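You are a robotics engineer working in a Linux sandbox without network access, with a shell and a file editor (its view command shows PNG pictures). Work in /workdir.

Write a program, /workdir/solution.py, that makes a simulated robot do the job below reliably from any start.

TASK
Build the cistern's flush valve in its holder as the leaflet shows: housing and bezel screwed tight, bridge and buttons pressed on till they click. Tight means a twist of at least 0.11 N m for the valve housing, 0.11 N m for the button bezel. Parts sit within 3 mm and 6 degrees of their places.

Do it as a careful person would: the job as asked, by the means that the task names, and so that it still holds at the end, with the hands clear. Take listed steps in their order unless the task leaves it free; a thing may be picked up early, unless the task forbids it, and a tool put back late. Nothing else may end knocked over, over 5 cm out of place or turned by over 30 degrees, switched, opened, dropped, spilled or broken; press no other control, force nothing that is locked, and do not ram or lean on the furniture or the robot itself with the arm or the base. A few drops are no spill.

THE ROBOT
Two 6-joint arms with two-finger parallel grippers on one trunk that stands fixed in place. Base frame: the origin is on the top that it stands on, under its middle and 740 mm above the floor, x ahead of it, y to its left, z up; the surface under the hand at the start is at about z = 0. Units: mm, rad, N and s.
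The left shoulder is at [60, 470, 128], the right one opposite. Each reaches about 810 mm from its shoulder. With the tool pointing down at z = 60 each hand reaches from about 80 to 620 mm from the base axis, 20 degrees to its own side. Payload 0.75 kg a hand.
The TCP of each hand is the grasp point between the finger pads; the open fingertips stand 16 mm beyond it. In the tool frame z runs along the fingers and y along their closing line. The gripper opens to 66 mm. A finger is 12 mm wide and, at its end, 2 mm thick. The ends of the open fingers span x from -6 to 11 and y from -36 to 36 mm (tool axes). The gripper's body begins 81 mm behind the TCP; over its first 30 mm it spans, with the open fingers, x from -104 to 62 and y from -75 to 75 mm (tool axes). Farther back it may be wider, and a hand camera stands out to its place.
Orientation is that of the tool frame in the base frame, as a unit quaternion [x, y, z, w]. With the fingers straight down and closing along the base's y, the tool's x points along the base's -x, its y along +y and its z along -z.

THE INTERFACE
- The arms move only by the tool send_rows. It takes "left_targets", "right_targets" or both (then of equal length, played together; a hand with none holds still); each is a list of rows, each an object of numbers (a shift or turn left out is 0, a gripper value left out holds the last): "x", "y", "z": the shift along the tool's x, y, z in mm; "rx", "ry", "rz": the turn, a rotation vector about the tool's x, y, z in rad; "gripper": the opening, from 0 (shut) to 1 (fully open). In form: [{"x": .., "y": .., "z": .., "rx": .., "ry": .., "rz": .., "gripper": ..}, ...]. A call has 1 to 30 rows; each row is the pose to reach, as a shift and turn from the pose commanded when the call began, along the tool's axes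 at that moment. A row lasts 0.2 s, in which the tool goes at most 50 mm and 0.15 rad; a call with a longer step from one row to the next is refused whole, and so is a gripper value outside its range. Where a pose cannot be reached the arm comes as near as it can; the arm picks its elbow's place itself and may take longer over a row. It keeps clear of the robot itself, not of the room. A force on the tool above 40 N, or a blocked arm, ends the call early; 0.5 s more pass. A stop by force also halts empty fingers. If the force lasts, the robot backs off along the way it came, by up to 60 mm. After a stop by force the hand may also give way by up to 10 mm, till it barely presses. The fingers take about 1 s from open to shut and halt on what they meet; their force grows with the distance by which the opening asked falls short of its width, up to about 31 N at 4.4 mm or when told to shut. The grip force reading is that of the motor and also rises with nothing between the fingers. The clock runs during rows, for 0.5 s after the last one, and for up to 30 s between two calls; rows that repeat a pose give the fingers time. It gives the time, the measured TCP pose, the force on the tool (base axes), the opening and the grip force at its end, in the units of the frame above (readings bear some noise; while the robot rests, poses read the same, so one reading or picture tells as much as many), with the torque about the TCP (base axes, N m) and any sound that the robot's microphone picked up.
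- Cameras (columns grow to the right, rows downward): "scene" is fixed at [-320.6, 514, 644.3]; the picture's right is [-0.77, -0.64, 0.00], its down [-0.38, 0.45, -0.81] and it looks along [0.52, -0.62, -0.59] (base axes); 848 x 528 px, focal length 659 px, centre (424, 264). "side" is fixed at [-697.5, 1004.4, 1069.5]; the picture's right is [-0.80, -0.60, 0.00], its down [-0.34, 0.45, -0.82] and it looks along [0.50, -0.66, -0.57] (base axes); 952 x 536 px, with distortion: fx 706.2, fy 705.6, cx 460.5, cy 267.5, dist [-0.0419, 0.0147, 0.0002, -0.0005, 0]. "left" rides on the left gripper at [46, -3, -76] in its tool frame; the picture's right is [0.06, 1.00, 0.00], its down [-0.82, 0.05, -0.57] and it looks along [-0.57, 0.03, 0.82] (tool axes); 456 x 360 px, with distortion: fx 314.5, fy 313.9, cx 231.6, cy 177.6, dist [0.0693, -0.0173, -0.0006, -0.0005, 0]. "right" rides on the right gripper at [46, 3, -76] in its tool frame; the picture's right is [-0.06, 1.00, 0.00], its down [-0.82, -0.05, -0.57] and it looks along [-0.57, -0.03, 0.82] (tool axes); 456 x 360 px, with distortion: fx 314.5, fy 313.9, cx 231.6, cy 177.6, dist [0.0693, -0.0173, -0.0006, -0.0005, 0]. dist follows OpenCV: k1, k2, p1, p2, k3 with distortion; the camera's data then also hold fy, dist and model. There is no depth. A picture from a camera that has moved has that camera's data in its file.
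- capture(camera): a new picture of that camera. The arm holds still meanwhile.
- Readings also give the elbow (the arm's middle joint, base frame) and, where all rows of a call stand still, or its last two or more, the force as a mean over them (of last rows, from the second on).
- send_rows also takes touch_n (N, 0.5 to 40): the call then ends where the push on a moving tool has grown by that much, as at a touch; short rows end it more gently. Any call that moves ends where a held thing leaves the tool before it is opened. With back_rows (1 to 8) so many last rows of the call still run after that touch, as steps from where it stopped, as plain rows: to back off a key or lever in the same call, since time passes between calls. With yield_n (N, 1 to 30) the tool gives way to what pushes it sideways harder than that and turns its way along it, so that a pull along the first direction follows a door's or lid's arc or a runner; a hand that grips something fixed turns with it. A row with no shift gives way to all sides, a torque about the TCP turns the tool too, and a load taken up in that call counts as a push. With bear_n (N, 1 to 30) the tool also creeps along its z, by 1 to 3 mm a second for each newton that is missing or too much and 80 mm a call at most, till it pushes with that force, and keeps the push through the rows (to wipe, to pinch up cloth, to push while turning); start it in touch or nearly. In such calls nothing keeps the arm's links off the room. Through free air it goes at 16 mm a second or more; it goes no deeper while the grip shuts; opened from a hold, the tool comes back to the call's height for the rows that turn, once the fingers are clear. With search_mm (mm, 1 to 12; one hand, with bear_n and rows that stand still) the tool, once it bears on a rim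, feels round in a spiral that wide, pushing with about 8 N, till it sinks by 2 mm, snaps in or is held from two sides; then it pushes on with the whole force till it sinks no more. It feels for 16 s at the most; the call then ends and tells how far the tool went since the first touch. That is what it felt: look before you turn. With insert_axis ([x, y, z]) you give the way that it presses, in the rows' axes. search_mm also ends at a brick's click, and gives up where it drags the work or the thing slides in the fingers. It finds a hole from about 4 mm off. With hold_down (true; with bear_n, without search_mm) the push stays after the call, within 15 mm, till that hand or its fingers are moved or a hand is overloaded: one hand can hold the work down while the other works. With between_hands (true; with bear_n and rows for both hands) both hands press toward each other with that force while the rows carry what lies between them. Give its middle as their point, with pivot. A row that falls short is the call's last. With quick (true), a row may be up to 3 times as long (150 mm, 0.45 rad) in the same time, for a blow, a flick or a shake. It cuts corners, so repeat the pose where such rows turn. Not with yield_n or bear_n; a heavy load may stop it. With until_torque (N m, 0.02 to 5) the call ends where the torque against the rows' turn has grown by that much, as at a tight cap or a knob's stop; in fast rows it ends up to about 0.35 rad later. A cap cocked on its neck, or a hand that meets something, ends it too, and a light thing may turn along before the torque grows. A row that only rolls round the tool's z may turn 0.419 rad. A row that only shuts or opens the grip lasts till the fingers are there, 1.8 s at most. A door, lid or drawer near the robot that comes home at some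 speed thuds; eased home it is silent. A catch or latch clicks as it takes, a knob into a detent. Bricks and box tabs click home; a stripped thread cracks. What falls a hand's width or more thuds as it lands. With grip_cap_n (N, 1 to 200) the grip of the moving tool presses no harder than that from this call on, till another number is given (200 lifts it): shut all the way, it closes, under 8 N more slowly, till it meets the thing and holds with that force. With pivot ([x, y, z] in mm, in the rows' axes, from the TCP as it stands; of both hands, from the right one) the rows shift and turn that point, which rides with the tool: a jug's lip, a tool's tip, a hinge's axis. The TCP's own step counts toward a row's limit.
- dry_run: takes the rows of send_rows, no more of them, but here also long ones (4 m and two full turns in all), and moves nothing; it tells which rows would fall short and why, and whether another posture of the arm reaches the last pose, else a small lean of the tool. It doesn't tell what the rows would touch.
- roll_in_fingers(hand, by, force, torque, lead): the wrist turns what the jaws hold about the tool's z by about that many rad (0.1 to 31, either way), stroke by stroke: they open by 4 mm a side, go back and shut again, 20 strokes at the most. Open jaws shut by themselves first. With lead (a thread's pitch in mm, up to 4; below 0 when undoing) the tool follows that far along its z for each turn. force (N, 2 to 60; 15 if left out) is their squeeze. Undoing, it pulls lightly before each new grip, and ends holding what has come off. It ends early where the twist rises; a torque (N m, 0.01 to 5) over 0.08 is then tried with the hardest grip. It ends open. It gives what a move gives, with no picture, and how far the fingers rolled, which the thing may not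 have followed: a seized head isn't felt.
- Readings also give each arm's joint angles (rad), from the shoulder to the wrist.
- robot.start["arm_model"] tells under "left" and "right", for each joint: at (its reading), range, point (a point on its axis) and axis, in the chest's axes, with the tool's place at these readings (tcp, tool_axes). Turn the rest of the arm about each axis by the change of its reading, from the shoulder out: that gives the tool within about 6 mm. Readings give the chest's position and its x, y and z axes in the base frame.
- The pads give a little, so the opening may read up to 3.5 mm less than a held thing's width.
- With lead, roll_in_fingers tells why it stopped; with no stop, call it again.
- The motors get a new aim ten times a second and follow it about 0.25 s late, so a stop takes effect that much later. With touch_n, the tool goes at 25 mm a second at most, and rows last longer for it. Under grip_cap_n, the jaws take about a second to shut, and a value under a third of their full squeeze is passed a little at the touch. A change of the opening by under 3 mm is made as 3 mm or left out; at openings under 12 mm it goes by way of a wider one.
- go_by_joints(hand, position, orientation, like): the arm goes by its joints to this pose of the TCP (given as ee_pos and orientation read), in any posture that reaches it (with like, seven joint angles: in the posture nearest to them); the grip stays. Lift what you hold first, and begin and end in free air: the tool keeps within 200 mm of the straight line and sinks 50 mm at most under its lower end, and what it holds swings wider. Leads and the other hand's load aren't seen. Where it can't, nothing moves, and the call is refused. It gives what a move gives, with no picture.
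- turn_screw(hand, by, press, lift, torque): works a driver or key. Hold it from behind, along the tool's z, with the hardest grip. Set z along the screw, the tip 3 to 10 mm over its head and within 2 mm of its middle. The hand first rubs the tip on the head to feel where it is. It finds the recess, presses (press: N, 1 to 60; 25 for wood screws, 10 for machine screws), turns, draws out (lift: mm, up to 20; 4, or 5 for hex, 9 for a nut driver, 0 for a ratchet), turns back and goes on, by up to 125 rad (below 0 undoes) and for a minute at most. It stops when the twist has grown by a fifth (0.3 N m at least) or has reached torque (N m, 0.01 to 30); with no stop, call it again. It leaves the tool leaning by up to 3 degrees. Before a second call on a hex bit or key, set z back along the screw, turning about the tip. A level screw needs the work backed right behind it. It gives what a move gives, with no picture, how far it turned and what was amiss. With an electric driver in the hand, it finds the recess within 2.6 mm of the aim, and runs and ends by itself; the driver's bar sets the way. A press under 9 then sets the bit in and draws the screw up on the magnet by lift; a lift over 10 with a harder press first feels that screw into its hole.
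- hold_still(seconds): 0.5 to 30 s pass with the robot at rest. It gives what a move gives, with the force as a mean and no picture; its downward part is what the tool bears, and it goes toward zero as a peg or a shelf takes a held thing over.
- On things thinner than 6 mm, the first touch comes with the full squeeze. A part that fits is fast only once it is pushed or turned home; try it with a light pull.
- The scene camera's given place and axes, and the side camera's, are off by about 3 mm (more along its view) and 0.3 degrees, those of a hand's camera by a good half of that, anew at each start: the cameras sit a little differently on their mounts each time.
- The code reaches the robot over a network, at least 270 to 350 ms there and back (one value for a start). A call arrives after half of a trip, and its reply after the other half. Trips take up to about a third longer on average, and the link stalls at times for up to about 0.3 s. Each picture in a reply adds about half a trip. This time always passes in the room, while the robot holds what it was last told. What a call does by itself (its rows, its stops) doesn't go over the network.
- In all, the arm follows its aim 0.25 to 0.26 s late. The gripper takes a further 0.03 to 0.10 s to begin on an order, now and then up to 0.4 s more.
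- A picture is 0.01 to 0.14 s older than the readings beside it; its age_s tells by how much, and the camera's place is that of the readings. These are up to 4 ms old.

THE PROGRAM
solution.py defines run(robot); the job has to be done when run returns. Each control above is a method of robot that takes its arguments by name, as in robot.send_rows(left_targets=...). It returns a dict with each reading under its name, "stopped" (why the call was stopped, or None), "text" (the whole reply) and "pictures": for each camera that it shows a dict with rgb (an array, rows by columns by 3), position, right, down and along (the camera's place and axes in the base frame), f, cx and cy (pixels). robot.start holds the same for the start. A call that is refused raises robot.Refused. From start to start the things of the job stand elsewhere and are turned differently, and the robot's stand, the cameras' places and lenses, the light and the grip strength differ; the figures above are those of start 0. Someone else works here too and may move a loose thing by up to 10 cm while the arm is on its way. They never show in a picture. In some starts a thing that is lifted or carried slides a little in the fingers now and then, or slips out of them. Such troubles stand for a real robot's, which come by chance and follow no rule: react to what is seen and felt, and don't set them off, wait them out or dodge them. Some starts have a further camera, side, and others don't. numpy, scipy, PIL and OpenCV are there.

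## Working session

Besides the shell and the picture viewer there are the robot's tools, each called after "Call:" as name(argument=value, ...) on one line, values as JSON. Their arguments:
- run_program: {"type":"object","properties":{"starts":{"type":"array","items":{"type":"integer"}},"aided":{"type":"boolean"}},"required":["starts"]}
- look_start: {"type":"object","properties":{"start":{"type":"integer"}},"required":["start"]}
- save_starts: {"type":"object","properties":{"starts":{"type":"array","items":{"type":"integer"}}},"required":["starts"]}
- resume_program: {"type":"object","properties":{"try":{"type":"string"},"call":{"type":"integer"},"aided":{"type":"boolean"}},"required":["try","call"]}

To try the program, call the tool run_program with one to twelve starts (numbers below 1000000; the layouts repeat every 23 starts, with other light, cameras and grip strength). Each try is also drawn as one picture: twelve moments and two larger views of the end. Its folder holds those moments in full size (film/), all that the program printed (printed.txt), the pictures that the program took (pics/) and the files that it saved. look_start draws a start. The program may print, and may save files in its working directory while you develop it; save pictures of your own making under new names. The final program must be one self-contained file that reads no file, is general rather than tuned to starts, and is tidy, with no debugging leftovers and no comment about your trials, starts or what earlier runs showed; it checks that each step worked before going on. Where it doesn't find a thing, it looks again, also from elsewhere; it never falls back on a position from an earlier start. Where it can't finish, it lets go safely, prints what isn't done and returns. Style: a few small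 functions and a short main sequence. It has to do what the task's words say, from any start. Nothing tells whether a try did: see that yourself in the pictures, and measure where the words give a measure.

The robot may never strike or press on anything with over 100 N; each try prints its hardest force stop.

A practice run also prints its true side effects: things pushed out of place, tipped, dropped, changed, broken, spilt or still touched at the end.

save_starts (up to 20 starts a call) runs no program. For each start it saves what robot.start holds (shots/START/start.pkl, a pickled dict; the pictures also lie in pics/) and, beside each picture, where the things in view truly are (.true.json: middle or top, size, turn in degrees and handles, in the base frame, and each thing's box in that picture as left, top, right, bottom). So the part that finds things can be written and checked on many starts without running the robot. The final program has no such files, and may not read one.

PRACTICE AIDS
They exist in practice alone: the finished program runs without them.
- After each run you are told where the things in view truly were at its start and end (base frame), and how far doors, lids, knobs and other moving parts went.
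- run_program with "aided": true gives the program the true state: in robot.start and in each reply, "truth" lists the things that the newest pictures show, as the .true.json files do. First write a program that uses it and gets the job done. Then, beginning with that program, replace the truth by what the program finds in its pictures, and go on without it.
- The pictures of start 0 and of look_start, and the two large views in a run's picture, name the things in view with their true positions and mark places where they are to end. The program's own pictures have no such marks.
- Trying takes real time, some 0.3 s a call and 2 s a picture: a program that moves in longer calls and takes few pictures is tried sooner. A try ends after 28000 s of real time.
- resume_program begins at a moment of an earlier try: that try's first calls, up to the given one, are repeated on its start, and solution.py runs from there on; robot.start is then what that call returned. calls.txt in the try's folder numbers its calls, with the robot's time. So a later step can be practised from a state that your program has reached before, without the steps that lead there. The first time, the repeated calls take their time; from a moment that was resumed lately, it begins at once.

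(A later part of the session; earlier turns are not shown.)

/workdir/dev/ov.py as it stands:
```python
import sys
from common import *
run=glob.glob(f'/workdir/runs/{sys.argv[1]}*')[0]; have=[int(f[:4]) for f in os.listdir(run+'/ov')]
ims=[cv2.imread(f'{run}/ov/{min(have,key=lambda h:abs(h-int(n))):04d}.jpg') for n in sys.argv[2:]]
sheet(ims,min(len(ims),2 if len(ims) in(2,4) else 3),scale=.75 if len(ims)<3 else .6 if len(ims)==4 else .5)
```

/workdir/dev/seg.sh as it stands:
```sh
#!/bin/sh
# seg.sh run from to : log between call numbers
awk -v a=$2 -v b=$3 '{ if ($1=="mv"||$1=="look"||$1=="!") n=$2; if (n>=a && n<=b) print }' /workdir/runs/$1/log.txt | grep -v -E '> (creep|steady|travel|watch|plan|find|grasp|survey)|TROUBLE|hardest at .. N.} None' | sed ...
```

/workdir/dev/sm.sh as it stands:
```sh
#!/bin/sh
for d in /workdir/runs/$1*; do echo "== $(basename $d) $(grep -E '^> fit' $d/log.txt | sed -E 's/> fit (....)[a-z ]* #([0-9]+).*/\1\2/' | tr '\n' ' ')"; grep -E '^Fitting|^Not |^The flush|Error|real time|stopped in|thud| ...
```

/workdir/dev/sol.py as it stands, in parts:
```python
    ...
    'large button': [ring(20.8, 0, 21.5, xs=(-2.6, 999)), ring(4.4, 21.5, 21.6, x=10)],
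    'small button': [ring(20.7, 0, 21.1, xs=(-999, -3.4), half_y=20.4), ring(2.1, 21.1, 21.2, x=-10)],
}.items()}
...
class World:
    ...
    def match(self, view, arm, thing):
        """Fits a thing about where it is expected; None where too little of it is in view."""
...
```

Call:
run_program(starts=[122,207,208,209,210,211,212,213], aided=true)

```text
start 122: the program ran to its end; ended at 1409 s after 1164 calls; force stops 0; side effects: none; picture: runs/040_start122/film.png
truly, at the start (base frame, mm): rubber seal middle [61.0, 111.0, 9.0], turned -87.0 degrees; valve piston middle [26.0, 204.0, 44.0], turned -63.0 degrees; overflow tube middle [170.0, -242.0, 63.0], turned -90.0 degrees; float middle [165.0, 188.0, 18.0], turned -124.0 degrees; stop collar middle [239.0, 278.0, 7.0], turned -109.0 degrees; push rod middle [170.0, -152.0, 30.0], turned -90.0 degrees; push rod middle [170.0, -192.0, 30.0], turned -90.0 degrees; valve housing middle [29.0, 318.0, 55.0], turned -60.0 degrees; valve bridge middle [-17.0, -131.0, 17.0], turned -84.0 degrees; button bezel middle [282.0, -285.0, 22.0], turned -98.0 degrees; large flush button middle [71.0, -307.0, 11.0], turned -49.0 degrees; small flush button middle [180.0, -378.0, 11.0], turned -87.0 degrees; leaflet middle [380.0, 4.0, 133.0], turned -102.0 degrees; valve outlet middle [130.0, -6.0, 81.0], turned -90.0 degrees
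truly, at the end (base frame, mm): rubber seal middle [130.0, -1.0, 47.0], turned -81.0 degrees; valve piston middle [130.0, -1.0, 100.0], turned -52.0 degrees; overflow tube middle [128.0, -55.0, 93.0], turned -63.0 degrees; float middle [133.0, 50.0, 96.0], turned -142.0 degrees; stop collar middle [133.0, 50.0, 121.0], turned -126.0 degrees; push rod middle [130.0, -11.0, 174.0], turned -82.0 degrees; push rod middle [131.0, 9.0, 174.0], turned -82.0 degrees; valve housing middle [130.0, -1.0, 93.0], turned -26.0 degrees; valve bridge middle [130.0, -6.0, 157.0], turned -93.0 degrees; button bezel middle [130.0, -1.0, 184.0], turned -22.0 degrees; large flush button middle [130.0, -10.0, 207.0], turned -93.0 degrees; small flush button middle [131.0, 11.0, 207.0], turned -92.0 degrees; valve outlet middle [130.0, -7.0, 81.0], turned -93.0 degrees; leaflet middle [380.0, 4.0, 133.0], turned -102.0 degrees

start 207: the program ran to its end; ended at 1189 s after 897 calls; force stops 1, the hardest at 40 N; side effects: none; picture: runs/040_start207/film.png
truly, at the start (base frame, mm): rubber seal middle [89.0, 183.0, 9.0], turned -86.0 degrees; valve piston middle [-16.0, 140.0, 44.0], turned -103.0 degrees; overflow tube middle [170.0, -242.0, 63.0], turned -90.0 degrees; float middle [198.0, 109.0, 18.0], turned -89.0 degrees; stop collar middle [167.0, 282.0, 7.0], turned -62.0 degrees; push rod middle [170.0, -152.0, 30.0], turned -90.0 degrees; push rod middle [170.0, -192.0, 30.0], turned -90.0 degrees; valve housing middle [76.0, 263.0, 55.0], turned -92.0 degrees; valve bridge middle [71.0, -193.0, 17.0], turned -82.0 degrees; button bezel middle [244.0, -350.0, 22.0], turned -86.0 degrees; large flush button middle [-42.0, -236.0, 11.0], turned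 -56.0 degrees; small flush button middle [163.0, -386.0, 11.0], turned -129.0 degrees; leaflet middle [451.0, 127.0, 133.0], turned -74.0 degrees
truly, at the end (base frame, mm): rubber seal middle [131.0, 0.0, 47.0], turned -35.0 degrees; valve piston middle [131.0, -1.0, 100.0], turned -61.0 degrees; overflow tube middle [127.0, -54.0, 93.0], turned -63.0 degrees; float middle [134.0, 51.0, 96.0], turned -107.0 degrees; stop collar middle [134.0, 51.0, 121.0], turned -94.0 degrees; push rod middle [131.0, 9.0, 174.0], turned -82.0 degrees; push rod middle [130.0, -11.0, 174.0], turned -60.0 degrees; valve housing middle [131.0, -1.0, 93.0], turned -90.0 degrees; valve bridge middle [131.0, -6.0, 157.0], turned -94.0 degrees; button bezel middle [131.0, -1.0, 184.0], turned -11.0 degrees; large flush button middle [130.0, -10.0, 207.0], turned -93.0 degrees; small flush button middle [132.0, 11.0, 207.0], turned -93.0 degrees; leaflet middle [451.0, 127.0, 133.0], turned -74.0 degrees; valve outlet middle [130.0, -6.0, 81.0], turned -93.0 degrees

start 208: the program ran to its end; ended at 1184 s after 771 calls; force stops 0; side effects: none; picture: runs/040_start208/film.png
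truly, at the start (base frame, mm): rubber seal middle [233.0, 150.0, 9.0], turned -77.0 degrees; valve piston middle [30.0, 156.0, 44.0], turned -74.0 degrees; overflow tube middle [170.0, -242.0, 63.0], turned -90.0 degrees; float middle [130.0, 194.0, 18.0], turned -121.0 degrees; stop collar middle [147.0, 324.0, 7.0], turned -56.0 degrees; push rod middle [170.0, -152.0, 30.0], turned -90.0 degrees; push rod middle [170.0, -192.0, 30.0], turned -90.0 degrees; valve housing middle [17.0, 285.0, 55.0], turned -76.0 degrees; valve bridge middle [36.0, -161.0, 17.0], turned -72.0 degrees; button bezel middle [134.0, -332.0, 22.0], turned -101.0 degrees; large flush button middle [-20.0, -277.0, 11.0], turned -113.0 degrees; small flush button middle [90.0, -267.0, 11.0], turned -69.0 degrees; leaflet middle [393.0, -124.0, 133.0], turned -102.0 degrees; valve outlet middle [130.0, -5.0, 81.0], turned -90.0 degrees
truly, at the end (base frame, mm): rubber seal middle [131.0, -1.0, 47.0], turned -86.0 degrees; valve piston middle [130.0, -1.0, 100.0], turned -61.0 degrees; overflow tube middle [128.0, -54.0, 93.0], turned -64.0 degrees; float middle [134.0, 50.0, 96.0], turned -139.0 degrees; stop collar middle [134.0, 50.0, 121.0], turned -88.0 degrees; push rod middle [130.0, -11.0, 174.0], turned -82.0 degrees; push rod middle [131.0, 9.0, 174.0], turned -83.0 degrees; valve housing middle [131.0, -1.0, 93.0], turned -49.0 degrees; valve bridge middle [130.0, -6.0, 157.0], turned -94.0 degrees; button bezel middle [131.0, -1.0, 184.0], turned -70.0 degrees; large flush button middle [130.0, -10.0, 207.0], turned -93.0 degrees; small flush button middle [132.0, 11.0, 207.0], turned -95.0 degrees; leaflet middle [393.0, -124.0, 133.0], turned -102.0 degrees; valve outlet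 middle [130.0, -7.0, 81.0], turned -93.0 degrees

start 209: the program ran to its end; ended at 1529 s after 1308 calls; force stops 0; side effects: none; picture: runs/040_start209/film.png
truly, at the start (base frame, mm): rubber seal middle [117.0, 111.0, 9.0], turned -64.0 degrees; valve piston middle [18.0, 129.0, 44.0], turned -98.0 degrees; overflow tube middle [170.0, -242.0, 63.0], turned -90.0 degrees; float middle [144.0, 185.0, 18.0], turned -92.0 degrees; stop collar middle [178.0, 363.0, 7.0], turned -96.0 degrees; push rod middle [170.0, -152.0, 30.0], turned -90.0 degrees; push rod middle [170.0, -192.0, 30.0], turned -90.0 degrees; valve housing middle [99.0, 257.0, 55.0], turned -81.0 degrees; valve bridge middle [56.0, -170.0, 17.0], turned -89.0 degrees; button bezel middle [228.0, -310.0, 22.0], turned -52.0 degrees; large flush button middle [29.0, -281.0, 11.0], turned -76.0 degrees; small flush button middle [45.0, -348.0, 11.0], turned -128.0 degrees; leaflet middle [356.0, 2.0, 133.0], turned -93.0 degrees; valve outlet middle [130.0, -5.0, 81.0], turned -90.0 degrees
truly, at the end (base frame, mm): rubber seal middle [131.0, 0.0, 47.0], turned 94.0 degrees; valve piston middle [131.0, -1.0, 100.0], turned -117.0 degrees; overflow tube middle [128.0, -54.0, 93.0], turned -64.0 degrees; float middle [134.0, 51.0, 96.0], turned -114.0 degrees; stop collar middle [134.0, 51.0, 121.0], turned -145.0 degrees; push rod middle [132.0, 10.0, 174.0], turned -97.0 degrees; push rod middle [130.0, -10.0, 174.0], turned -60.0 degrees; valve housing middle [131.0, 0.0, 93.0], turned -82.0 degrees; valve bridge middle [131.0, -5.0, 157.0], turned -94.0 degrees; button bezel middle [131.0, 0.0, 184.0], turned -39.0 degrees; large flush button middle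 [29.0, -281.0, 11.0], turned -76.0 degrees; small flush button middle [-10.0, -196.0, 9.0], turned -51.0 degrees; valve outlet middle [131.0, -6.0, 81.0], turned -94.0 degrees; leaflet middle [356.0, 2.0, 133.0], turned -93.0 degrees

start 210: the program ran to its end; ended at 1252 s after 761 calls; force stops 0; side effects: none; picture: runs/040_start210/film.png
truly, at the start (base frame, mm): rubber seal middle [20.0, -114.0, 9.0], turned 116.0 degrees; valve piston middle [196.0, -139.0, 44.0], turned 86.0 degrees; overflow tube middle [130.0, 242.0, 63.0], turned 90.0 degrees; float middle [135.0, -258.0, 18.0], turned 62.0 degrees; stop collar middle [221.0, -371.0, 7.0], turned 57.0 degrees; push rod middle [130.0, 152.0, 30.0], turned 90.0 degrees; push rod middle [130.0, 192.0, 30.0], turned 90.0 degrees; valve housing middle [266.0, -284.0, 55.0], turned 123.0 degrees; valve bridge middle [315.0, 175.0, 17.0], turned 106.0 degrees; button bezel middle [54.0, 318.0, 22.0], turned 121.0 degrees; large flush button middle [209.0, 181.0, 11.0], turned 134.0 degrees; small flush button middle [251.0, 361.0, 11.0], turned 46.0 degrees; valve outlet middle [170.0, 5.0, 81.0], turned 90.0 degrees
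truly, at the end (base frame, mm): rubber seal middle [168.0, 0.0, 47.0], turned 79.0 degrees; valve piston middle [169.0, 0.0, 100.0], turned 82.0 degrees; overflow tube middle [172.0, 54.0, 93.0], turned 70.0 degrees; float middle [166.0, -52.0, 96.0], turned 69.0 degrees; stop collar middle [166.0, -52.0, 121.0], turned 115.0 degrees; push rod middle [170.0, 9.0, 174.0], turned 97.0 degrees; push rod middle [168.0, -10.0, 174.0], turned 107.0 degrees; valve housing middle [169.0, 0.0, 93.0], turned 155.0 degrees; valve bridge middle [169.0, 5.0, 157.0], turned 86.0 degrees; button bezel middle [169.0, 0.0, 184.0], turned 137.0 degrees; large flush button middle [170.0, 9.0, 207.0], turned 89.0 degrees; small flush button middle [168.0, -12.0, 207.0], turned 90.0 degrees; valve outlet middle [169.0, 5.0, 81.0], turned 86.0 degrees

start 211: the program ran to its end; ended at 1264 s after 783 calls; force stops 0; side effects: none; picture: runs/040_start211/film.png
truly, at the start (base frame, mm): rubber seal middle [216.0, 82.0, 9.0], turned -86.0 degrees; valve piston middle [80.0, 131.0, 44.0], turned -71.0 degrees; overflow tube middle [170.0, -242.0, 63.0], turned -90.0 degrees; float middle [209.0, 143.0, 18.0], turned -89.0 degrees; stop collar middle [228.0, 271.0, 7.0], turned -85.0 degrees; push rod middle [170.0, -152.0, 30.0], turned -90.0 degrees; push rod middle [170.0, -192.0, 30.0], turned -90.0 degrees; valve housing middle [11.0, 305.0, 55.0], turned -123.0 degrees; valve bridge middle [27.0, -138.0, 17.0], turned -83.0 degrees; button bezel middle [207.0, -362.0, 22.0], turned -60.0 degrees; large flush button middle [41.0, -254.0, 11.0], turned -57.0 degrees; small flush button middle [-12.0, -329.0, 11.0], turned -112.0 degrees; leaflet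 middle [381.0, -64.0, 133.0], turned -97.0 degrees; valve outlet middle [130.0, -5.0, 81.0], turned -90.0 degrees
truly, at the end (base frame, mm): rubber seal middle [130.0, 1.0, 47.0], turned -43.0 degrees; valve piston middle [131.0, 0.0, 100.0], turned -74.0 degrees; overflow tube middle [128.0, -53.0, 93.0], turned -63.0 degrees; float middle [133.0, 52.0, 96.0], turned -117.0 degrees; stop collar middle [133.0, 53.0, 121.0], turned -109.0 degrees; push rod middle [131.0, 10.0, 174.0], turned -82.0 degrees; push rod middle [130.0, -9.0, 174.0], turned -84.0 degrees; valve housing middle [131.0, 0.0, 93.0], turned -109.0 degrees; valve bridge middle [130.0, -4.0, 157.0], turned -93.0 degrees; button bezel middle [131.0, 0.0, 184.0], turned -15.0 degrees; large flush button middle [130.0, -9.0, 207.0], turned -93.0 degrees; small flush button middle [131.0, 13.0, 207.0], turned -92.0 degrees; leaflet middle [381.0, -64.0, 133.0], turned -97.0 degrees; valve outlet middle [130.0, -5.0, 81.0], turned -93.0 degrees

start 212: the program ran to its end; ended at 1114 s after 703 calls; force stops 0; side effects: none; picture: runs/040_start212/film.png
truly, at the start (base frame, mm): rubber seal middle [252.0, 48.0, 9.0], turned -117.0 degrees; valve piston middle [49.0, 178.0, 44.0], turned -79.0 degrees; overflow tube middle [170.0, -242.0, 63.0], turned -90.0 degrees; float middle [129.0, 125.0, 18.0], turned -70.0 degrees; stop collar middle [92.0, 350.0, 7.0], turned -60.0 degrees; push rod middle [170.0, -152.0, 30.0], turned -90.0 degrees; push rod middle [170.0, -192.0, 30.0], turned -90.0 degrees; valve housing middle [-18.0, 248.0, 55.0], turned -89.0 degrees; valve bridge middle [70.0, -159.0, 17.0], turned -75.0 degrees; button bezel middle [295.0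, -336.0, 22.0], turned -99.0 degrees; large flush button middle [142.0, -320.0, 11.0], turned -82.0 degrees; small flush button middle [68.0, -300.0, 11.0], turned -122.0 degrees; leaflet middle [466.0, 29.0, 133.0], turned -85.0 degrees; valve outlet middle [130.0, -6.0, 81.0], turned -90.0 degrees
truly, at the end (base frame, mm): rubber seal middle [131.0, 0.0, 47.0], turned -128.0 degrees; valve piston middle [131.0, 0.0, 100.0], turned -68.0 degrees; overflow tube middle [128.0, -54.0, 93.0], turned -65.0 degrees; float middle [135.0, 52.0, 96.0], turned -118.0 degrees; stop collar middle [134.0, 52.0, 121.0], turned -79.0 degrees; push rod middle [131.0, -10.0, 174.0], turned -96.0 degrees; push rod middle [132.0, 10.0, 174.0], turned -106.0 degrees; valve housing middle [131.0, 0.0, 93.0], turned -62.0 degrees; valve bridge middle [131.0, -5.0, 157.0], turned -94.0 degrees; button bezel middle [131.0, 0.0, 184.0], turned -25.0 degrees; large flush button middle [131.0, -9.0, 207.0], turned -94.0 degrees; small flush button middle [132.0, 12.0, 207.0], turned -94.0 degrees; valve outlet middle [131.0, -6.0, 81.0], turned -94.0 degrees

start 213: the program ran to its end; ended at 1355 s after 843 calls; force stops 1, the hardest at 40 N; side effects: none; picture: runs/040_start213/film.png
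truly, at the start (base frame, mm): rubber seal middle [101.0, -121.0, 9.0], turned 114.0 degrees; valve piston middle [212.0, -102.0, 44.0], turned 73.0 degrees; overflow tube middle [130.0, 242.0, 63.0], turned 90.0 degrees; float middle [203.0, -228.0, 18.0], turned 107.0 degrees; stop collar middle [26.0, -321.0, 7.0], turned 107.0 degrees; push rod middle [130.0, 152.0, 30.0], turned 90.0 degrees; push rod middle [130.0, 192.0, 30.0], turned 90.0 degrees; valve housing middle [292.0, -272.0, 55.0], turned 70.0 degrees; valve bridge middle [270.0, 109.0, 17.0], turned 93.0 degrees; button bezel middle [162.0, 335.0, 22.0], turned 64.0 degrees; large flush button middle [318.0, 229.0, 11.0], turned 129.0 degrees; small flush button middle [325.0, 291.0, 11.0], turned 93.0 degrees; valve outlet middle [170.0, 5.0, 81.0], turned 90.0 degrees
truly, at the end (base frame, mm): rubber seal middle [169.0, 0.0, 47.0], turned 81.0 degrees; valve piston middle [169.0, 0.0, 100.0], turned 57.0 degrees; overflow tube middle [171.0, 54.0, 93.0], turned 72.0 degrees; float middle [166.0, -52.0, 96.0], turned 133.0 degrees; stop collar middle [166.0, -52.0, 121.0], turned -159.0 degrees; push rod middle [168.0, -10.0, 174.0], turned 121.0 degrees; push rod middle [169.0, 10.0, 174.0], turned 71.0 degrees; valve housing middle [169.0, 0.0, 93.0], turned 103.0 degrees; valve bridge middle [169.0, 5.0, 157.0], turned 87.0 degrees; button bezel middle [169.0, 0.0, 184.0], turned 55.0 degrees; large flush button middle [169.0, 9.0, 207.0], turned 86.0 degrees; small flush button middle [168.0, -12.0, 207.0], turned 84.0 degrees; valve outlet middle [169.0, 5.0, 81.0], turned 87.0 degrees
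```

```bash
cd /workdir/dev; sh sm.sh 040; grep HEAL ../runs/040_*/log.txt | cut -c9-200;  grep -E '^ *> |TROUBLE|chosen|look' ../runs/040_start209/log.txt | awk '/fit small/{p=1} p' | grep -v -E 'creep|steady|travel|watch|find' | sed -E 's/ +/ /g; s/small button//' | cut -c1-150 | head -60
```

```text
== 040_start122 seal36 pist77 hous106 tube234 floa267 coll306 brid340 firs390 seco422 beze454 smal597 smal776 larg862 
 1 ! 769 send_rows {} stopped in row 23 (right hand): the arm was blocked (arm near the robot's body); the commanded pose is now the measured one
 1 TROUBLE in travel the right arm was stopped: stopped in row 23 (right hand): the arm was blocked (arm near the robot's body); the commanded pose is now the measured on
 1 TROUBLE in take the right arm was stopped: stopped in row 23 (right hand): the arm was blocked (arm near the robot's body); the commanded pose is now the measured one
 1 TROUBLE in fit the right arm was stopped: stopped in row 23 (right hand): the arm was blocked (arm near the robot's body); the commanded pose is now the measured one
 1 Fitting the small button: the right arm was stopped: stopped in row 23 (right hand): the arm was blocked (arm near the robot's body); the commanded pose is now the measur
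 1 The flush valve is built.
 1 real time 2152 cpu 87
== 040_start207 seal36 pist75 hous105 tube220 floa250 coll289 brid330 firs380 seco410 beze441 smal586 larg845 
 1 ! 841 send_rows {'heard': 'snap'} stopped in row 3 (right hand): the force on the tool passed its limit at 40 N (the readings are from after the stop); the commanded p
 1 The flush valve is built.
 1 real time 2065 cpu 74
== 040_start208 seal36 pist76 hous109 tube234 floa268 floa277 coll331 brid382 firs430 seco464 beze494 smal645 larg708 
 1 Fitting the float: the float is not where it was.
 1 The flush valve is built.
 1 real time 1899 cpu 87
== 040_start209 seal36 pist75 hous107 tube226 floa258 coll297 brid360 firs406 seco445 beze474 smal620 smal972 smal1170 smal1210 smal1250 smal1279 
 1 ! 966 send_rows {} stopped in row 8 (right hand): the held thing left the tool; the commanded pose is now the measured one
 1 Fitting the small button: the small button has slipped out of the fingers.
 1 Fitting the small button: the small button is not where it was.
 2 Fitting the small button: the small button is not to be seen.
 2 Fitting the small button: the small button is not where it was.
 1 Not done: small button, large button.
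 1 real time 2241 cpu 94
== 040_start210 seal36 seal45 pist86 hous119 tube237 floa272 coll320 brid361 brid382 firs441 seco472 beze509 smal654 larg713 
 1 Fitting the seal: the seal is not where it was.
 1 ! 376 send_rows {} stopped in row 4 (left hand): the held thing left the tool; the commanded pose is now the measured one
 1 Fitting the bridge: the bridge has slipped out of the fingers.
 1 The flush valve is built.
 1 real time 2120 cpu 86
== 040_start211 seal36 pist76 hous107 tube239 floa271 coll311 brid343 firs390 seco420 beze454 smal604 larg720 
 1 The flush valve is built.
 1 real time 2162 cpu 79
== 040_start212 seal36 pist75 hous106 tube232 floa266 coll308 brid343 firs389 seco421 beze451 smal586 larg642 
 1 The flush valve is built.
 1 real time 1798 cpu 69
== 040_start213 seal36 pist89 hous122 tube248 floa283 coll325 coll439 brid474 firs523 seco559 beze595 smal739 larg790 
 1 ! 69 send_rows {} stopped in row 3 (right hand): the force on the tool passed its limit at 40 N (the readings are from after the stop); the commanded pose is now the m
 1 Fitting the collar: the collar does not go into its place.
 1 The flush valve is built.
 1 real time 2509 cpu 107
040_start122/log.txt:  HEAL 10 l holder 0.38 0.7 [-0.1 -5.3 -0.2 0.1 -0.1 0.1]
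040_start210/log.txt:  HEAL 683 l small button 0.29 0.7 [0.3 -0.0 -0.2 -0.9 -3.4 13.0]
040_start211/log.txt:  HEAL 454 r second rod 0.44 0.59 [1.5 -0.7 4.0 -0.8 -0.2 0.0]
040_start213/log.txt:  HEAL 28 r large button 0.49 0.61 [-1.8 -4.5 2.3 -0.3 0.0 -0.2]
> fit  #620 t=962
 > plan  #620 t=962
 chosen [ 70. -160. 0. 0. -0. -93.9] ['right', (28, 72), (28, 90)] 17.3 -12 -18 -8
 > take  #937 t=1098
 look 940 r  loose 0.87 [362.0 -70.5 -0.1 0.0 0.2 -34.4] true[353 -62] z[0 22] tilt 0 yaw -34 
 look 961 r  loose 0.75 [361.9 -70.5 0.0 0.0 0.2 -34.1] true[353 -62] z[0 22] tilt 0 yaw -34 
 look 964 r  loose 0.75 [361.8 -70.5 0.1 0.0 0.2 -34.1] true[353 -62] z[0 22] tilt 0 yaw -34 
 > grasp  #964 t=1136
 > bring  #965 t=1138
 TROUBLE in bring the  has slipped out of the fingers
 TROUBLE in fit the  has slipped out of the fingers
> recover  #966 t=1141
> fit  #972 t=1151
 > survey #973 t=1154
 look 975 r 
 look 977 r  loose 0.43 [339.9 -73.7 -0.8 0.2 0.1 -157.2] true[354 -68] z[-2 20] tilt 90 yaw -67 small button->loose
 look 979 r  loose - [339.9 -73.7 -0.8 0.2 0.1 -157.2] true[354 -68] z[-2 20] tilt 90 yaw -67 
 look 981 r  loose - [339.8 -74.6 -0.6 0.2 0.2 -157.3] true[354 -68] z[-2 20] tilt 90 yaw -67 
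 look 983 r  loose - [339.9 -74.4 -0.5 0.1 0.2 -157.3] true[354 -68] z[-2 20] tilt 90 yaw -67 
 look 985 r  loose - [339.9 -74.4 -0.5 0.1 0.2 -157.3] true[354 -68] z[-2 20] tilt 90 yaw -67 
 look 987 r  loose - [339.9 -74.4 -0.5 0.1 0.2 -157.3] true[354 -68] z[-2 20] tilt 90 yaw -67 
 look 989 r  loose - [339.9 -74.4 -0.5 0.1 0.2 -157.3] true[354 -68] z[-2 20] tilt 90 yaw -67 
 > plan  #989 t=1180
 chosen [ -10. -200. 0. 0. -0. -154.] ['right', (20, 0), (20, 0)] 40.8 -5 0 0
 > take  #1130 t=1236
 look 1133 r  loose 0.33 [339.9 -74.4 -0.4 0.1 0.2 -157.3] true[354 -68] z[-2 20] tilt 90 yaw -67 
 look 1138 r  loose 0.31 [339.9 -74.4 -0.4 0.1 0.2 -157.3] true[354 -68] z[-2 20] tilt 90 yaw -67 
 look 1141 r  loose 0.30 [339.9 -74.4 -0.4 0.1 0.1 -157.3] true[354 -68] z[-2 20] tilt 90 yaw -67 
 > grasp  #1141 t=1254
 > bring  #1142 t=1257
 look 1144 r  held 0.10 [337.1 -76.1 45.9 1.0 0.5 -157.4] grip[1.3 -0.0 0.3 -0.0 0.1] true[351 -68] z[44 66] tilt 91 yaw -63 
 look 1145 r  held 0.15 [336.9 -76.1 46.0 1.0 0.5 -157.4] grip[1.3 -0.0 0.3 -0.0 0.1] true[350 -68] z[44 67] tilt 91 yaw -63 
 > lower  #1146 t=1266
 look 1147 r  held 0.39 [205.2 -132.6 11.7 5.5 -0.6 -73.8] grip[-4.8 -3.0 -3.1 -5.1 2.9] true[204 -123] z[13 35] tilt 90 yaw 27 
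 look 1148 l  held - [205.0 -132.9 11.8 5.4 -0.5 -73.8] grip[-4.8 -3.0 -3.1 -5.1 2.9] true[204 -123] z[13 35] tilt 90 yaw 27 
 look 1150 r  held 0.25 [208.6 -136.1 8.8 1.5 0.1 -64.3] grip[-4.8 -3.0 -3.1 -5.1 2.9] true[205 -126] z[11 31] tilt 92 yaw 71 
 look 1151 l  held - [208.5 -136.2 8.8 1.5 0.1 -64.3] grip[-4.8 -3.0 -3.1 -5.1 2.9] true[205 -126] z[11 31] tilt 92 yaw 71 
 look 1152 r  held 0.10 [208.5 -136.2 8.8 1.5 0.1 -64.3] grip[-4.8 -3.0 -3.1 -5.1 2.9] true[205 -126] z[11 31] tilt 92 yaw 71 
 look 1153 l  held - [208.5 -136.2 8.8 1.4 0.1 -64.3] grip[-4.8 -3.0 -3.1 -5.1 2.9] true[205 -126] z[11 31] tilt 92 yaw 71 
 > let_go  #1157 t=1277
 > plan  #1160 t=1282
 chosen None ['right', (0, 180), (0, 180)]
 > take  #1160 t=1282
 look 1164 r ->lost
 TROUBLE in take the  is not where it was
 TROUBLE in fit the  is not where it was
> recover  #1164 t=1292
> fit  #1170 t=1303
 > survey #1171 t=1306
 look 1173 r 
 look 1175 r 
 look 1177 r 
 look 1179 r 
 look 1181 r 
 look 1183 r 
 look 1185 r 
 look 1187 r 
 > survey #1188 t=1332
 look 1190 l 
 look 1192 l 
```

```bash
cd /workdir/dev; sh seg.sh 040_start209 937 972 | cut -c1-130; sh seg.sh 040_start210 372 378 | cut -c1-130; python ov.py 040_start209 940 961 964 977 1133 1141; grep -h 'left the tool' ../runs/0[23]*/log.txt | grep -c '!' ; grep -A1 'left the tool' ../runs/0[23]*/log.txt | cut -c9-150
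```

```text
938l tip[-458.8 -282.8 152.6] F [-1 6 -0] M-0.04 w65 
 ! 939 send_rows {'right hand out of reach, approached as far as the arm can': "row 20 (row 20: the arm would meet the robot's bod
939r tip[-12.8 -2.8 87.4] F [-1 0 1] M0.01 w66 
 L940 r loose 0.87 [362.0 -70.5 -0.1 0.0 0.2 -34.4] true[353 -62] z[0 22] tilt 0 yaw -34 
941r tip[-12.7 -2.4 87.3] F [-1 0 0] M-0.01 w38 
 ! 942 send_rows {'right hand out of reach, approached as far as the arm can': "row 1 (row 1: the arm would meet the robot's body;
942r tip[-12.7 -2.4 87.3] F [-1 1 2] M0.01 w38 
943r tip[-13.3 -7.9 89.8] F [1 0 -2] M-0.02 w38 
 ! 944 send_rows {'right hand out of reach, approached as far as the arm can': "row 2 (row 2: the arm would meet the robot's body;
944r tip[-13.0 -7.5 86.5] F [0 1 -0] M0.02 w38 
945r tip[-12.6 -5.5 88.6] F [0 -1 -4] M-0.02 w38 
 ! 946 send_rows {'right hand out of reach, approached as far as the arm can': "row 1 (row 1: the arm would meet the robot's body;
946r tip[-12.6 -5.7 88.0] F [-1 0 -1] M0.02 w38 
947r tip[-15.2 -7.5 90.1] F [0 0 -2] M-0.03 w38 
 ! 948 send_rows {'right hand out of reach, approached as far as the arm can': "row 2 (row 2: the arm would meet the robot's body;
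948r tip[-14.6 -6.0 87.0] F [0 1 -0] M-0.01 w38 
949r tip[-13.7 -6.7 89.4] F [1 0 -11] M0.02 w38 
 ! 950 send_rows {'right hand out of reach, approached as far as the arm can': "row 2 (row 2: the arm would meet the robot's body;
950r tip[-13.9 -6.8 86.7] F [0 0 -1] M0.01 w38 
951r tip[-15.9 -8.1 88.1] F [0 0 -2] M-0.03 w38 
 ! 952 send_rows {'right hand out of reach, approached as far as the arm can': "row 2 (row 2: the arm would meet the robot's body;
952r tip[-16.0 -7.0 84.3] F [-1 0 -2] M0.01 w38 
953r tip[-17.1 -10.0 85.7] F [1 0 -7] M-0.02 w38 
 ! 954 send_rows {'right hand out of reach, approached as far as the arm can': "row 3 (row 3: the arm would meet the robot's body;
954r tip[-15.6 -8.2 78.0] F [0 1 1] M0.03 w38 
955r tip[-16.5 -9.5 80.1] F [0 -1 -11] M-0.01 w38 
956r tip[-15.4 -8.4 68.9] F [-1 0 -1] M0.01 w38 
957r tip[-16.4 -9.1 58.3] F [-1 0 -1] M0.02 w38 
958r tip[-16.8 -9.0 47.0] F [-1 1 -0] M-0.00 w38 
959r tip[-16.3 -8.3 35.1] F [-1 1 -2] M0.03 w38 
960r tip[-17.0 -9.6 27.8] F [-1 1 -0] M-0.03 w38 
 L961 r loose 0.75 [361.9 -70.5 0.0 0.0 0.2 -34.1] true[353 -62] z[0 22] tilt 0 yaw -34 
962r tip[-17.6 -9.1 17.5] F [-1 1 -1] M-0.00 w38 
963r tip[-17.6 -9.2 14.3] F [0 1 0] M0.06 w38 
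 L964 r loose 0.75 [361.8 -70.5 0.1 0.0 0.2 -34.1] true[353 -62] z[0 22] tilt 0 yaw -34 
965r tip[-19.1 -10.0 13.1] F [0 1 -1] M0.04 w14 
 > bring #965 t=1138
 ! 966 send_rows {} stopped in row 8 (right hand): the held thing left the tool; the commanded pose is now the measured one
966r [360.2 -68.6 47.9 0.5 0.1 -52.4] F [0 0 -2] M-0.01 w0 
Fitting the small button: the has slipped out of the fingers.
> recover #966 t=1141
967l tip[-348.5 -409.9 100.3] F [0 -1 -3] M-0.03 w65 
968l tip[-348.5 -409.9 100.3] F [0 -1 -3] M-0.06 w65 
969l tip[-349.1 -411.1 132.4] F [1 -4 -6] M-0.03 w65 
970r tip[-11.9 -15.3 13.1] F [-1 1 -3] M0.01 w0 
971r tip[-12.3 -15.2 13.1] F [0 1 -4] M-0.01 w13 
972r tip[-12.8 -17.2 45.0] F [1 -1 -12] M0.01 w13 
> fit #972 t=1151
 L372 l bridge loose 0.54 [177.1 -137.4 0.8 -0.2 -0.1 18.9] true[181 -136] z[0 34] tilt 0 yaw 19 
373l tip[0.3 -0.6 13.7] F [-1 0 1] M0.04 w48 
 > bring bridge #373 t=610
374l [178.0 -139.0 46.8 -0.2 0.3 19.1] F [1 -1 -10] M0.01 w48 
 L375 l bridge held 0.52 [177.7 -139.2 46.5 -0.2 0.2 19.3] grip[-0.4 -0.1 -0.1 -0.1 -0.1] true[181 -138] z[46 80] tilt 0 yaw 19 
 ! 376 send_rows {} stopped in row 4 (left hand): the held thing left the tool; the commanded pose is now the measured one
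376l [176.1 -140.9 111.7 -0.2 0.4 19.4] F [0 0 -3] M0.01 w0 
Fitting the bridge: the bridge has slipped out of the fingers.
> recover bridge #376 t=615
377l tip[0.5 0.1 14.1] F [-1 1 -1] M0.01 w0 
378l tip[0.7 -0.4 14.1] F [1 -1 -2] M0.01 w13 
1
025_start0/log.txt:   ! 682 send_rows {} stopped in row 3 (right hand): the held thing left the tool; the commanded pose is now the measured o
025_start0/log.txt-    mv 682 r 3 part[140.2 38.2 3.8 1.9 1.7 -0.1] F [1.6 3.9 0.1] M [-0.18 0.16 -0.15] w 0.0 
```

View /workdir/dev/m.png

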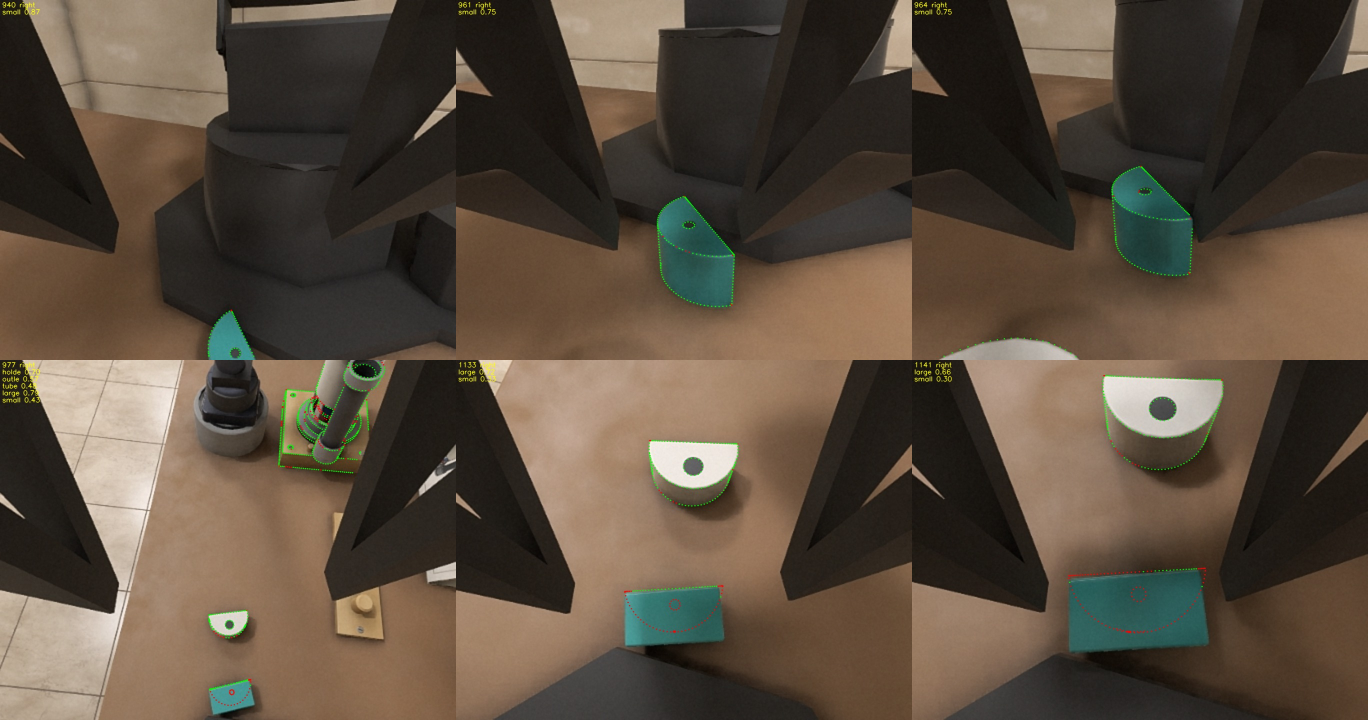

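```bash
cd /workdir/dev; cat > t21.py <<'E'
import re,glob,collections,numpy as np,sys
rows=[]
for fn in sorted(f for a in sys.argv[1:] for f in glob.glob(f'/workdir/runs/{a}_*/log.txt')):
    cur=None; chosen=''; last=None; halts=0
    for l in open(fn):
        if 'chosen' in l: chosen=re.sub(r'.*\[.(left|right).,','',l).strip(); halts=0
        halts+="robot's body" in l
        if m:=re.match(r'\s*> grasp (.*) #(\d+)',l):
            cur=dict(run=fn.split('/')[3].replace('start',''),call=m[2],name=m[1],chosen=chosen,halts=halts,tip=None,w=[],yaw=[]); rows.append(cur)
        if re.match(r'\s*> (let_go|recover)',l): cur=None
        if not cur: continue
        if m:=re.match(r'\s+mv \d+ . \d+ tip\[(.*?)\].* w ([\d.]+)',l):
            if cur['tip'] is None: cur['tip']=np.array(m[1].split(),float); cur['w'].append(float(m[2]))
        if m:=re.match(r'\s+mv \d+ . \d+ part\[(.*?)\].* w ([\d.]+)',l): last=float(m[1].split()[5]); cur['w'].append(float(m[2]))
        if m:=re.match(r' look \d+ . .* held \S+ \[(.*?)\]',l):
            y=float(m[1].split()[5]); cur['yaw'].append(y-last); last=y
for n in ('small','large'):
    R=[r for r in rows if r['name'].startswith(n) and r['yaw']]
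    plain=[r for r in R if r['w'][0]>35]
    print(n,len(plain),'tip x',np.percentile([r['tip'][0] for r in plain],[5,50,95]).round(1),'z',np.percentile([r['tip'][2] for r in plain],[5,50,95]).round(1),'twist',np.percentile([abs(sum(r['yaw'][:5])) for r in plain],[50,75,90,95]).round(1))
    for r in R:
        if r['w'][0]<35 or abs(sum(r['yaw'][:5]))>2.5: print(' ',r['run'],r['call'],r['chosen'].replace(' ',''if 0 else ' '),'h',r['halts'],r['tip'].round().astype(int),'w',*np.round(r['w'][:4],1),'yaw',np.round(r['yaw'][:5]).astype(int))
E
python t21.py '03[3-9]' 040 | cut -c1-170
```

```text
small 47 tip x [-7.7 -4.7 -3.3] z [12.4 13.5 14.5] twist [0.5 0.8 2.2 8.2]
  033_94 1014 (20, -125), (20, -90)] 17.3 -12 -35 -8 h 3 [-12  -5  13] w 16.5 16.5 16.2 16.2 yaw [0 2 0 0 0]
  033_94 1082 (0, 0), (0, 0)] h 0 [-7  1 14] w 39.2 39.2 39.2 39.2 yaw [ 7  0 -1  0  0]
  034_122 822 (20, -90), (20, -90)] 17.3 -12 0 0 h 0 [-12  -2  14] w 16.2 16.2 16.2 16.2 yaw [0 0 0 0 0]
  034_130 817 (32, 90), (32, 90)] 17.3 -12 0 -8 h 1 [-12  -7  14] w 15.8 15.8 15.8 15.8 yaw [ 0  0  0  1 -6]
  039_122 829 (0, 180), (0, 180)] h 0 [-6  0 13] w 40.0 40.0 38.3 38.3 yaw [ 0  0 -1  0 -2]
  039_86 803 (0, 180), (0, 180)] h 0 [-4  0 13] w 40.0 40.0 39.3 39.3 yaw [ 0 -8  0 -1  0]
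  040_209 1141 (20, 0), (20, 0)] 40.8 -5 0 0 h 0 [-8  1 14] w 39.6 39.6 39.6 39.6 yaw [  0   0 -14   0   0]
  040_210 678 (0, 180), (0, 180)] h 0 [-6  0 14] w 39.8 39.8 38.6 38.6 yaw [ 0 16  0  0  0]
large 41 tip x [5.4 6.5 7.6] z [12.7 13.7 14.5] twist [0.2 0.4 0.7 0.8]
```

```bash
cd /workdir/dev; cat src/f_plan.py; sed -n '/^def box/,$p' src/a_geo.py | grep -v '^$' | sed -n '1,200p' | awk '/^def (edges|hidden|distance|skin)/{skip=1} /^(def |[A-Z_]+ =|[A-Z_]+,)/ && !/^def (edges|hidden|distance|skin)/{skip=0} !skip'
```

```text
# ---------------------------------------------------------------- getting about

PARKED = 45, 170, 280, -12
SURVEY = [(70, 170, 280, -12), (100, 170, 280, -12), (100, 290, 270, -10), (75, 300, 270, -10), (80, 330, 250, 10),
          (50, 290, 270, -10), (15, 170, 280, -12), PARKED]
LEAFLET_X, LEAFLET_LEAN = 240, .7
HAND_SKIN = skin(hand_shape(OPEN)[-4:], 20)


def leaflet_gap(world, points, spot):
    """The leaflet leans back on the holder's far side, though not over a spot where a part lies."""
    (x, y, z), ahead = points.T, world.things['outlet'].place[0, 1] > -.5
    depth, beside = LEAFLET_LEAN * z - x, abs(y) - abs(spot[1]) + 70 if abs(spot[1]) > 140 else np.inf
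    return np.maximum(depth + LEAFLET_X, np.minimum(depth + spot[0] + 50, beside)).min() if ahead else np.inf


def room_for(world, arm, spared=(), other_hand=True, spot=(0, 0)):
    """A function that gives the gap between the surroundings and the hand and its load at a pose."""
    other = world.other(arm)
    points = [world.fixed] + [carry(other.tool.place, skin(hand_shape(other.width), 14))] * other_hand
    points = np.vstack(points + [carry(each.place, each.skin) for each in world.known()
                                 if each is not arm.load and each not in spared])

    def gap(T, width=arm.width, load=arm.load):
        shapes = [(hand_shape(width), T)] + ([(load.shape, T @ load.T)] if load else [])
        near = points[norm(points - carry(T, [0, 0, -60])) < 200]
        gaps, body = [distance(shape, carry(inv(place), near)) for shape, place in shapes], carry(T, HAND_SKIN)
        return min(leaflet_gap(world, body, spot), body[:, 2].min(), *gaps)
    return gap


def above(arm, T, z, pull=0):
    """A pose over T at this height, pulled towards the arm's easy reach and tilted as far as it needs."""
    out = (T - arm.shoulder)[:3, 3] * [1, 1, 0]
    x, y, _ = T[:3, 3] + out / norm(out) * np.clip(250 - norm(out), -pull, pull)
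    for tilt in sorted(np.arange(-36, 40, 4) * DEG, key=abs):
        raised = pose(x, y, max(z, T[2, 3]), *np.cross(out / norm(out), [0, 0, tilt])) @ pose(*-T[:3, 3]) @ T
        if arm.reaches(raised):
            return raised
    return T


def travel(world, arm, goal, width=None):
    """Takes the hand to a pose by the lowest way that keeps clear of everything."""
    start = arm.tool.place
    gap = room_for(world, arm, spot=max(tuple(T[:2, 3]) for T in (start, goal)))
    widest = max(arm.width, width or 0)
    ends = [(T[:2, 3], gap(T, widest)) for T in (start, goal)]
    standing = [each for each in list(world.things.values())[2:] if each.state in ('lost', 'loose')]
    tallest = max((each.skin[:, 2].max() for each in standing), default=0)
    hanging = carry(arm.load.T, arm.load.skin)[:, 2].max() if arm.load else TIP
    heights = np.arange(max(min(start[2, 3], goal[2, 3]), tallest + hanging + 20), 380, 20)
    ways = sorted(itertools.product(heights, (0, 70, 160)), key=sum)
    for room, (z, pull) in itertools.product((22, 12, 6), ways):
        up, down = ([above(arm, T, h) for h in (*np.arange(T[2, 3], z + 1, 45), z)] + [above(arm, T, z, pull)]
                    for T in (start, goal))
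        path = joint_path([arm.solve(T) for T in [start, *up, *down[::-1], goal]])
        poses = map(arm.tool_at, sorted(path, key=lambda q: norm(q - path[len(path) // 2])))
        if min(map(arm.elbow_room, path)) > min(arm.elbow_room(arm.joints.read), 0) - 4 and all(
                gap(T, widest) >= min(room, *(.6 * g + .15 * norm(T[:2, 3] - xy) for xy, g in ends)) for T in poses):
            return arm.follow(path, width=width)
    raise Trouble(f'no free way for the {arm.side} hand')


def park(world, arm):
    travel(world, arm, arm.polar(*PARKED), OPEN)


def survey(world, arm, short=0, until=lambda: False):
    """Looks at the table from a round of viewpoints, stopping short of each by this share of the way."""
    for last, view in itertools.pairwise(np.array([PARKED, *SURVEY])):
        if not until():
            travel(world, arm, arm.polar(*view + short * (last - view)), OPEN)
            world.look(arm)


def find(world, thing):
    """Looks all over the table for a lost thing, first on the side where it last was and each time from elsewhere."""
    for arm in sorted(world.arms, key=lambda arm: norm((arm.shoulder - thing.place)[:2, 3])):
        if thing.state == 'lost':
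            park(world, world.other(arm))
            survey(world, arm, .4 * thing.searches % 1, lambda: thing.state != 'lost' and thing.sightings > 1)
    if thing.state == 'lost':
        thing.searches, thing.least_score = thing.searches + 1, max(.9 * thing.least_score, KEPT)
        raise Trouble(f'the {thing.name} is not to be seen')


def watch(world, arm, z, keep_off=None):
    """Brings the free hand to where its camera sees the valve at this height, unless it is in the way there."""
    x, y, _ = (world.things['outlet'].place - arm.shoulder)[:3, 3]
    station = arm.polar(abs(np.arctan2(y, x)) / DEG, np.hypot(x, y) - 185, max(z + 60, 170), 35)
    if keep_off is not None and norm(carry(station, [0, 0, -120])[:2] - keep_off[:2, 3]) < 240:
        park(world, arm)
    elif norm((station - arm.tool.place)[:3, 3]) > 20:
        travel(world, arm, station, OPEN)


def box(x0, x1, y0, y1, foot, top):
    dx, dy = abs(x1 - x0) / 2, abs(y1 - y0) / 2
    return ring(1.02 * np.hypot(dx, dy), foot, top, 0, (x0 + x1) / 2, (y0 + y1) / 2, 0, (-dx, dx), dy)
def rim(solid, angles, radius, z):
    x = solid[X] + np.clip(radius * np.cos(angles), solid[X0], solid[X1])
    y = solid[Y] + np.clip(radius * np.sin(angles), -solid[HALF_Y], solid[HALF_Y])
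    return np.stack(np.broadcast_arrays(x, y, z), -1).reshape(-1, 3)
def around(radius, step):
    count = max(12, int(2 * np.pi * radius / step))
    return (np.arange(count) + .5) * 2 * np.pi / count
def hand_shape(width):
    """The gripper in its tool frame: tapering fingers, rail, wrist and two camera blocks."""
    cuts = (0, 7, 15, 25, 37, 52, 70, 92)
    fingers = [box(max(-2 - .33 * b, -28), min(9 + .27 * b, 30), side * width / 2,
                   side * (width / 2 + min(1.5 + .44 * b, 27)), TIP - b, TIP - a)
               for a, b in zip(cuts, cuts[1:]) for side in (-1, 1)]
    return np.array(fingers + [box(-22, 22, -75, 75, -112, -75), box(-38, 32, -32, 32, -225, -80),
                               box(20, 62, -14, 14, -100, -74), box(-106, -35, -23, 23, -140, -81)])
def finger_corners(width, side):
    """The corners of a finger's outline as its own hand's camera sees it."""
    corners = np.array([[-25.1, 6.5, -50], [-1.5, 0, 15.9], [8.7, .2, 16.2], [17.4, 22.6, -30]])
    return (corners + [0, width / 2, 0]) * [1, side, 1]
TIP, OPEN = 16, 66
TIPS, PADS = np.array([0, 0, TIP]), pose(2.5, 0, TIP - 4)
ROD = [ring(3.95, 0, 32.9), ring(6.45, 32.9, 43.5)]
SHAPES = {name: np.array(solids, float) for name, solids in {
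    'holder': [box(-56, 56, -56, 56, 0, 27.5)] + [ring(3.3, 27.5, 28, x=x, y=y) for x in (-46, 46) for y in (-46, 46)],
    'outlet': [ring(39.5, 27.5, 31.9), ring(41, 31.9, 37.6), ring(32.9, 37.6, 48.9, 29.2),
               ring(3.85, 37.6, 78, bevel=2), ring(16.05, 32, 57.1, 12.6, x=54), ring(15, 34.5, 35, x=54),
               ring(7, 32, 78, x=-52, bevel=1), ring(3.5, 78, 158.7, x=-52, bevel=2)],
    'seal': [ring(24.5, 0, 3.1), ring(8.8, 3.1, 17.1, 4.05)],
    'piston': [ring(20, 0, 2.8), ring(9.35, 2.8, 25.2), ring(21.75, 25.2, 63.6, bevel=2.7),
               ring(7.5, 63.6, 87.2, bevel=1.2)],
    'housing': [ring(29.2, 0, 13.9, 26.3), ring(29.1, 39.4, 109, 26.3)],
    'tube': [ring(12.25, 0, 109.6, 9.8)],
    'float': [ring(15.7, 1.2, 34.6, 3.6)],
    'collar': [ring(9.7, .3, 13.4, 3.6)],
    'bridge': [ring(32.5, 0, 11.6), ring(24.85, 11.6, 21.8), ring(20.7, 21.8, 33.4, 17.8),
               ring(7.6, 19.8, 33.3, 4, x=10), ring(7.6, 19.8, 33.3, 4, x=-10),
               ring(16.4, .7, 11.6, 13.2, x=54), ring(9, .2, 11.7, 3.6, x=-52)],
    'first rod': ROD,
    'second rod': ROD,
    'bezel': [ring(24.8, 0, 42.6, 21.7), ring(27.8, 42.1, 43.1, 21.7)],
    'large button': [ring(20.8, 0, 21.5, xs=(-2.6, 999)), ring(4.4, 21.5, 21.6, x=10)],
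    'small button': [ring(20.7, 0, 21.1, xs=(-999, -3.4), half_y=20.4), ring(2.1, 21.1, 21.2, x=-10)],
}.items()}
# Pictures are balanced on the table's colour. Of the coloured parts: the range of hue and the least chroma.
TABLE_COLOUR = .17, .27
HUES = {'seal': (18, 44, .42), 'float': (52, 73, .47), 'first rod': (75, 100, .3), 'second rod': (75, 100, .3),
        'collar': (112, 182, .18), 'small button': (186, 220, .18), 'piston': (220, 256, .18)}
```

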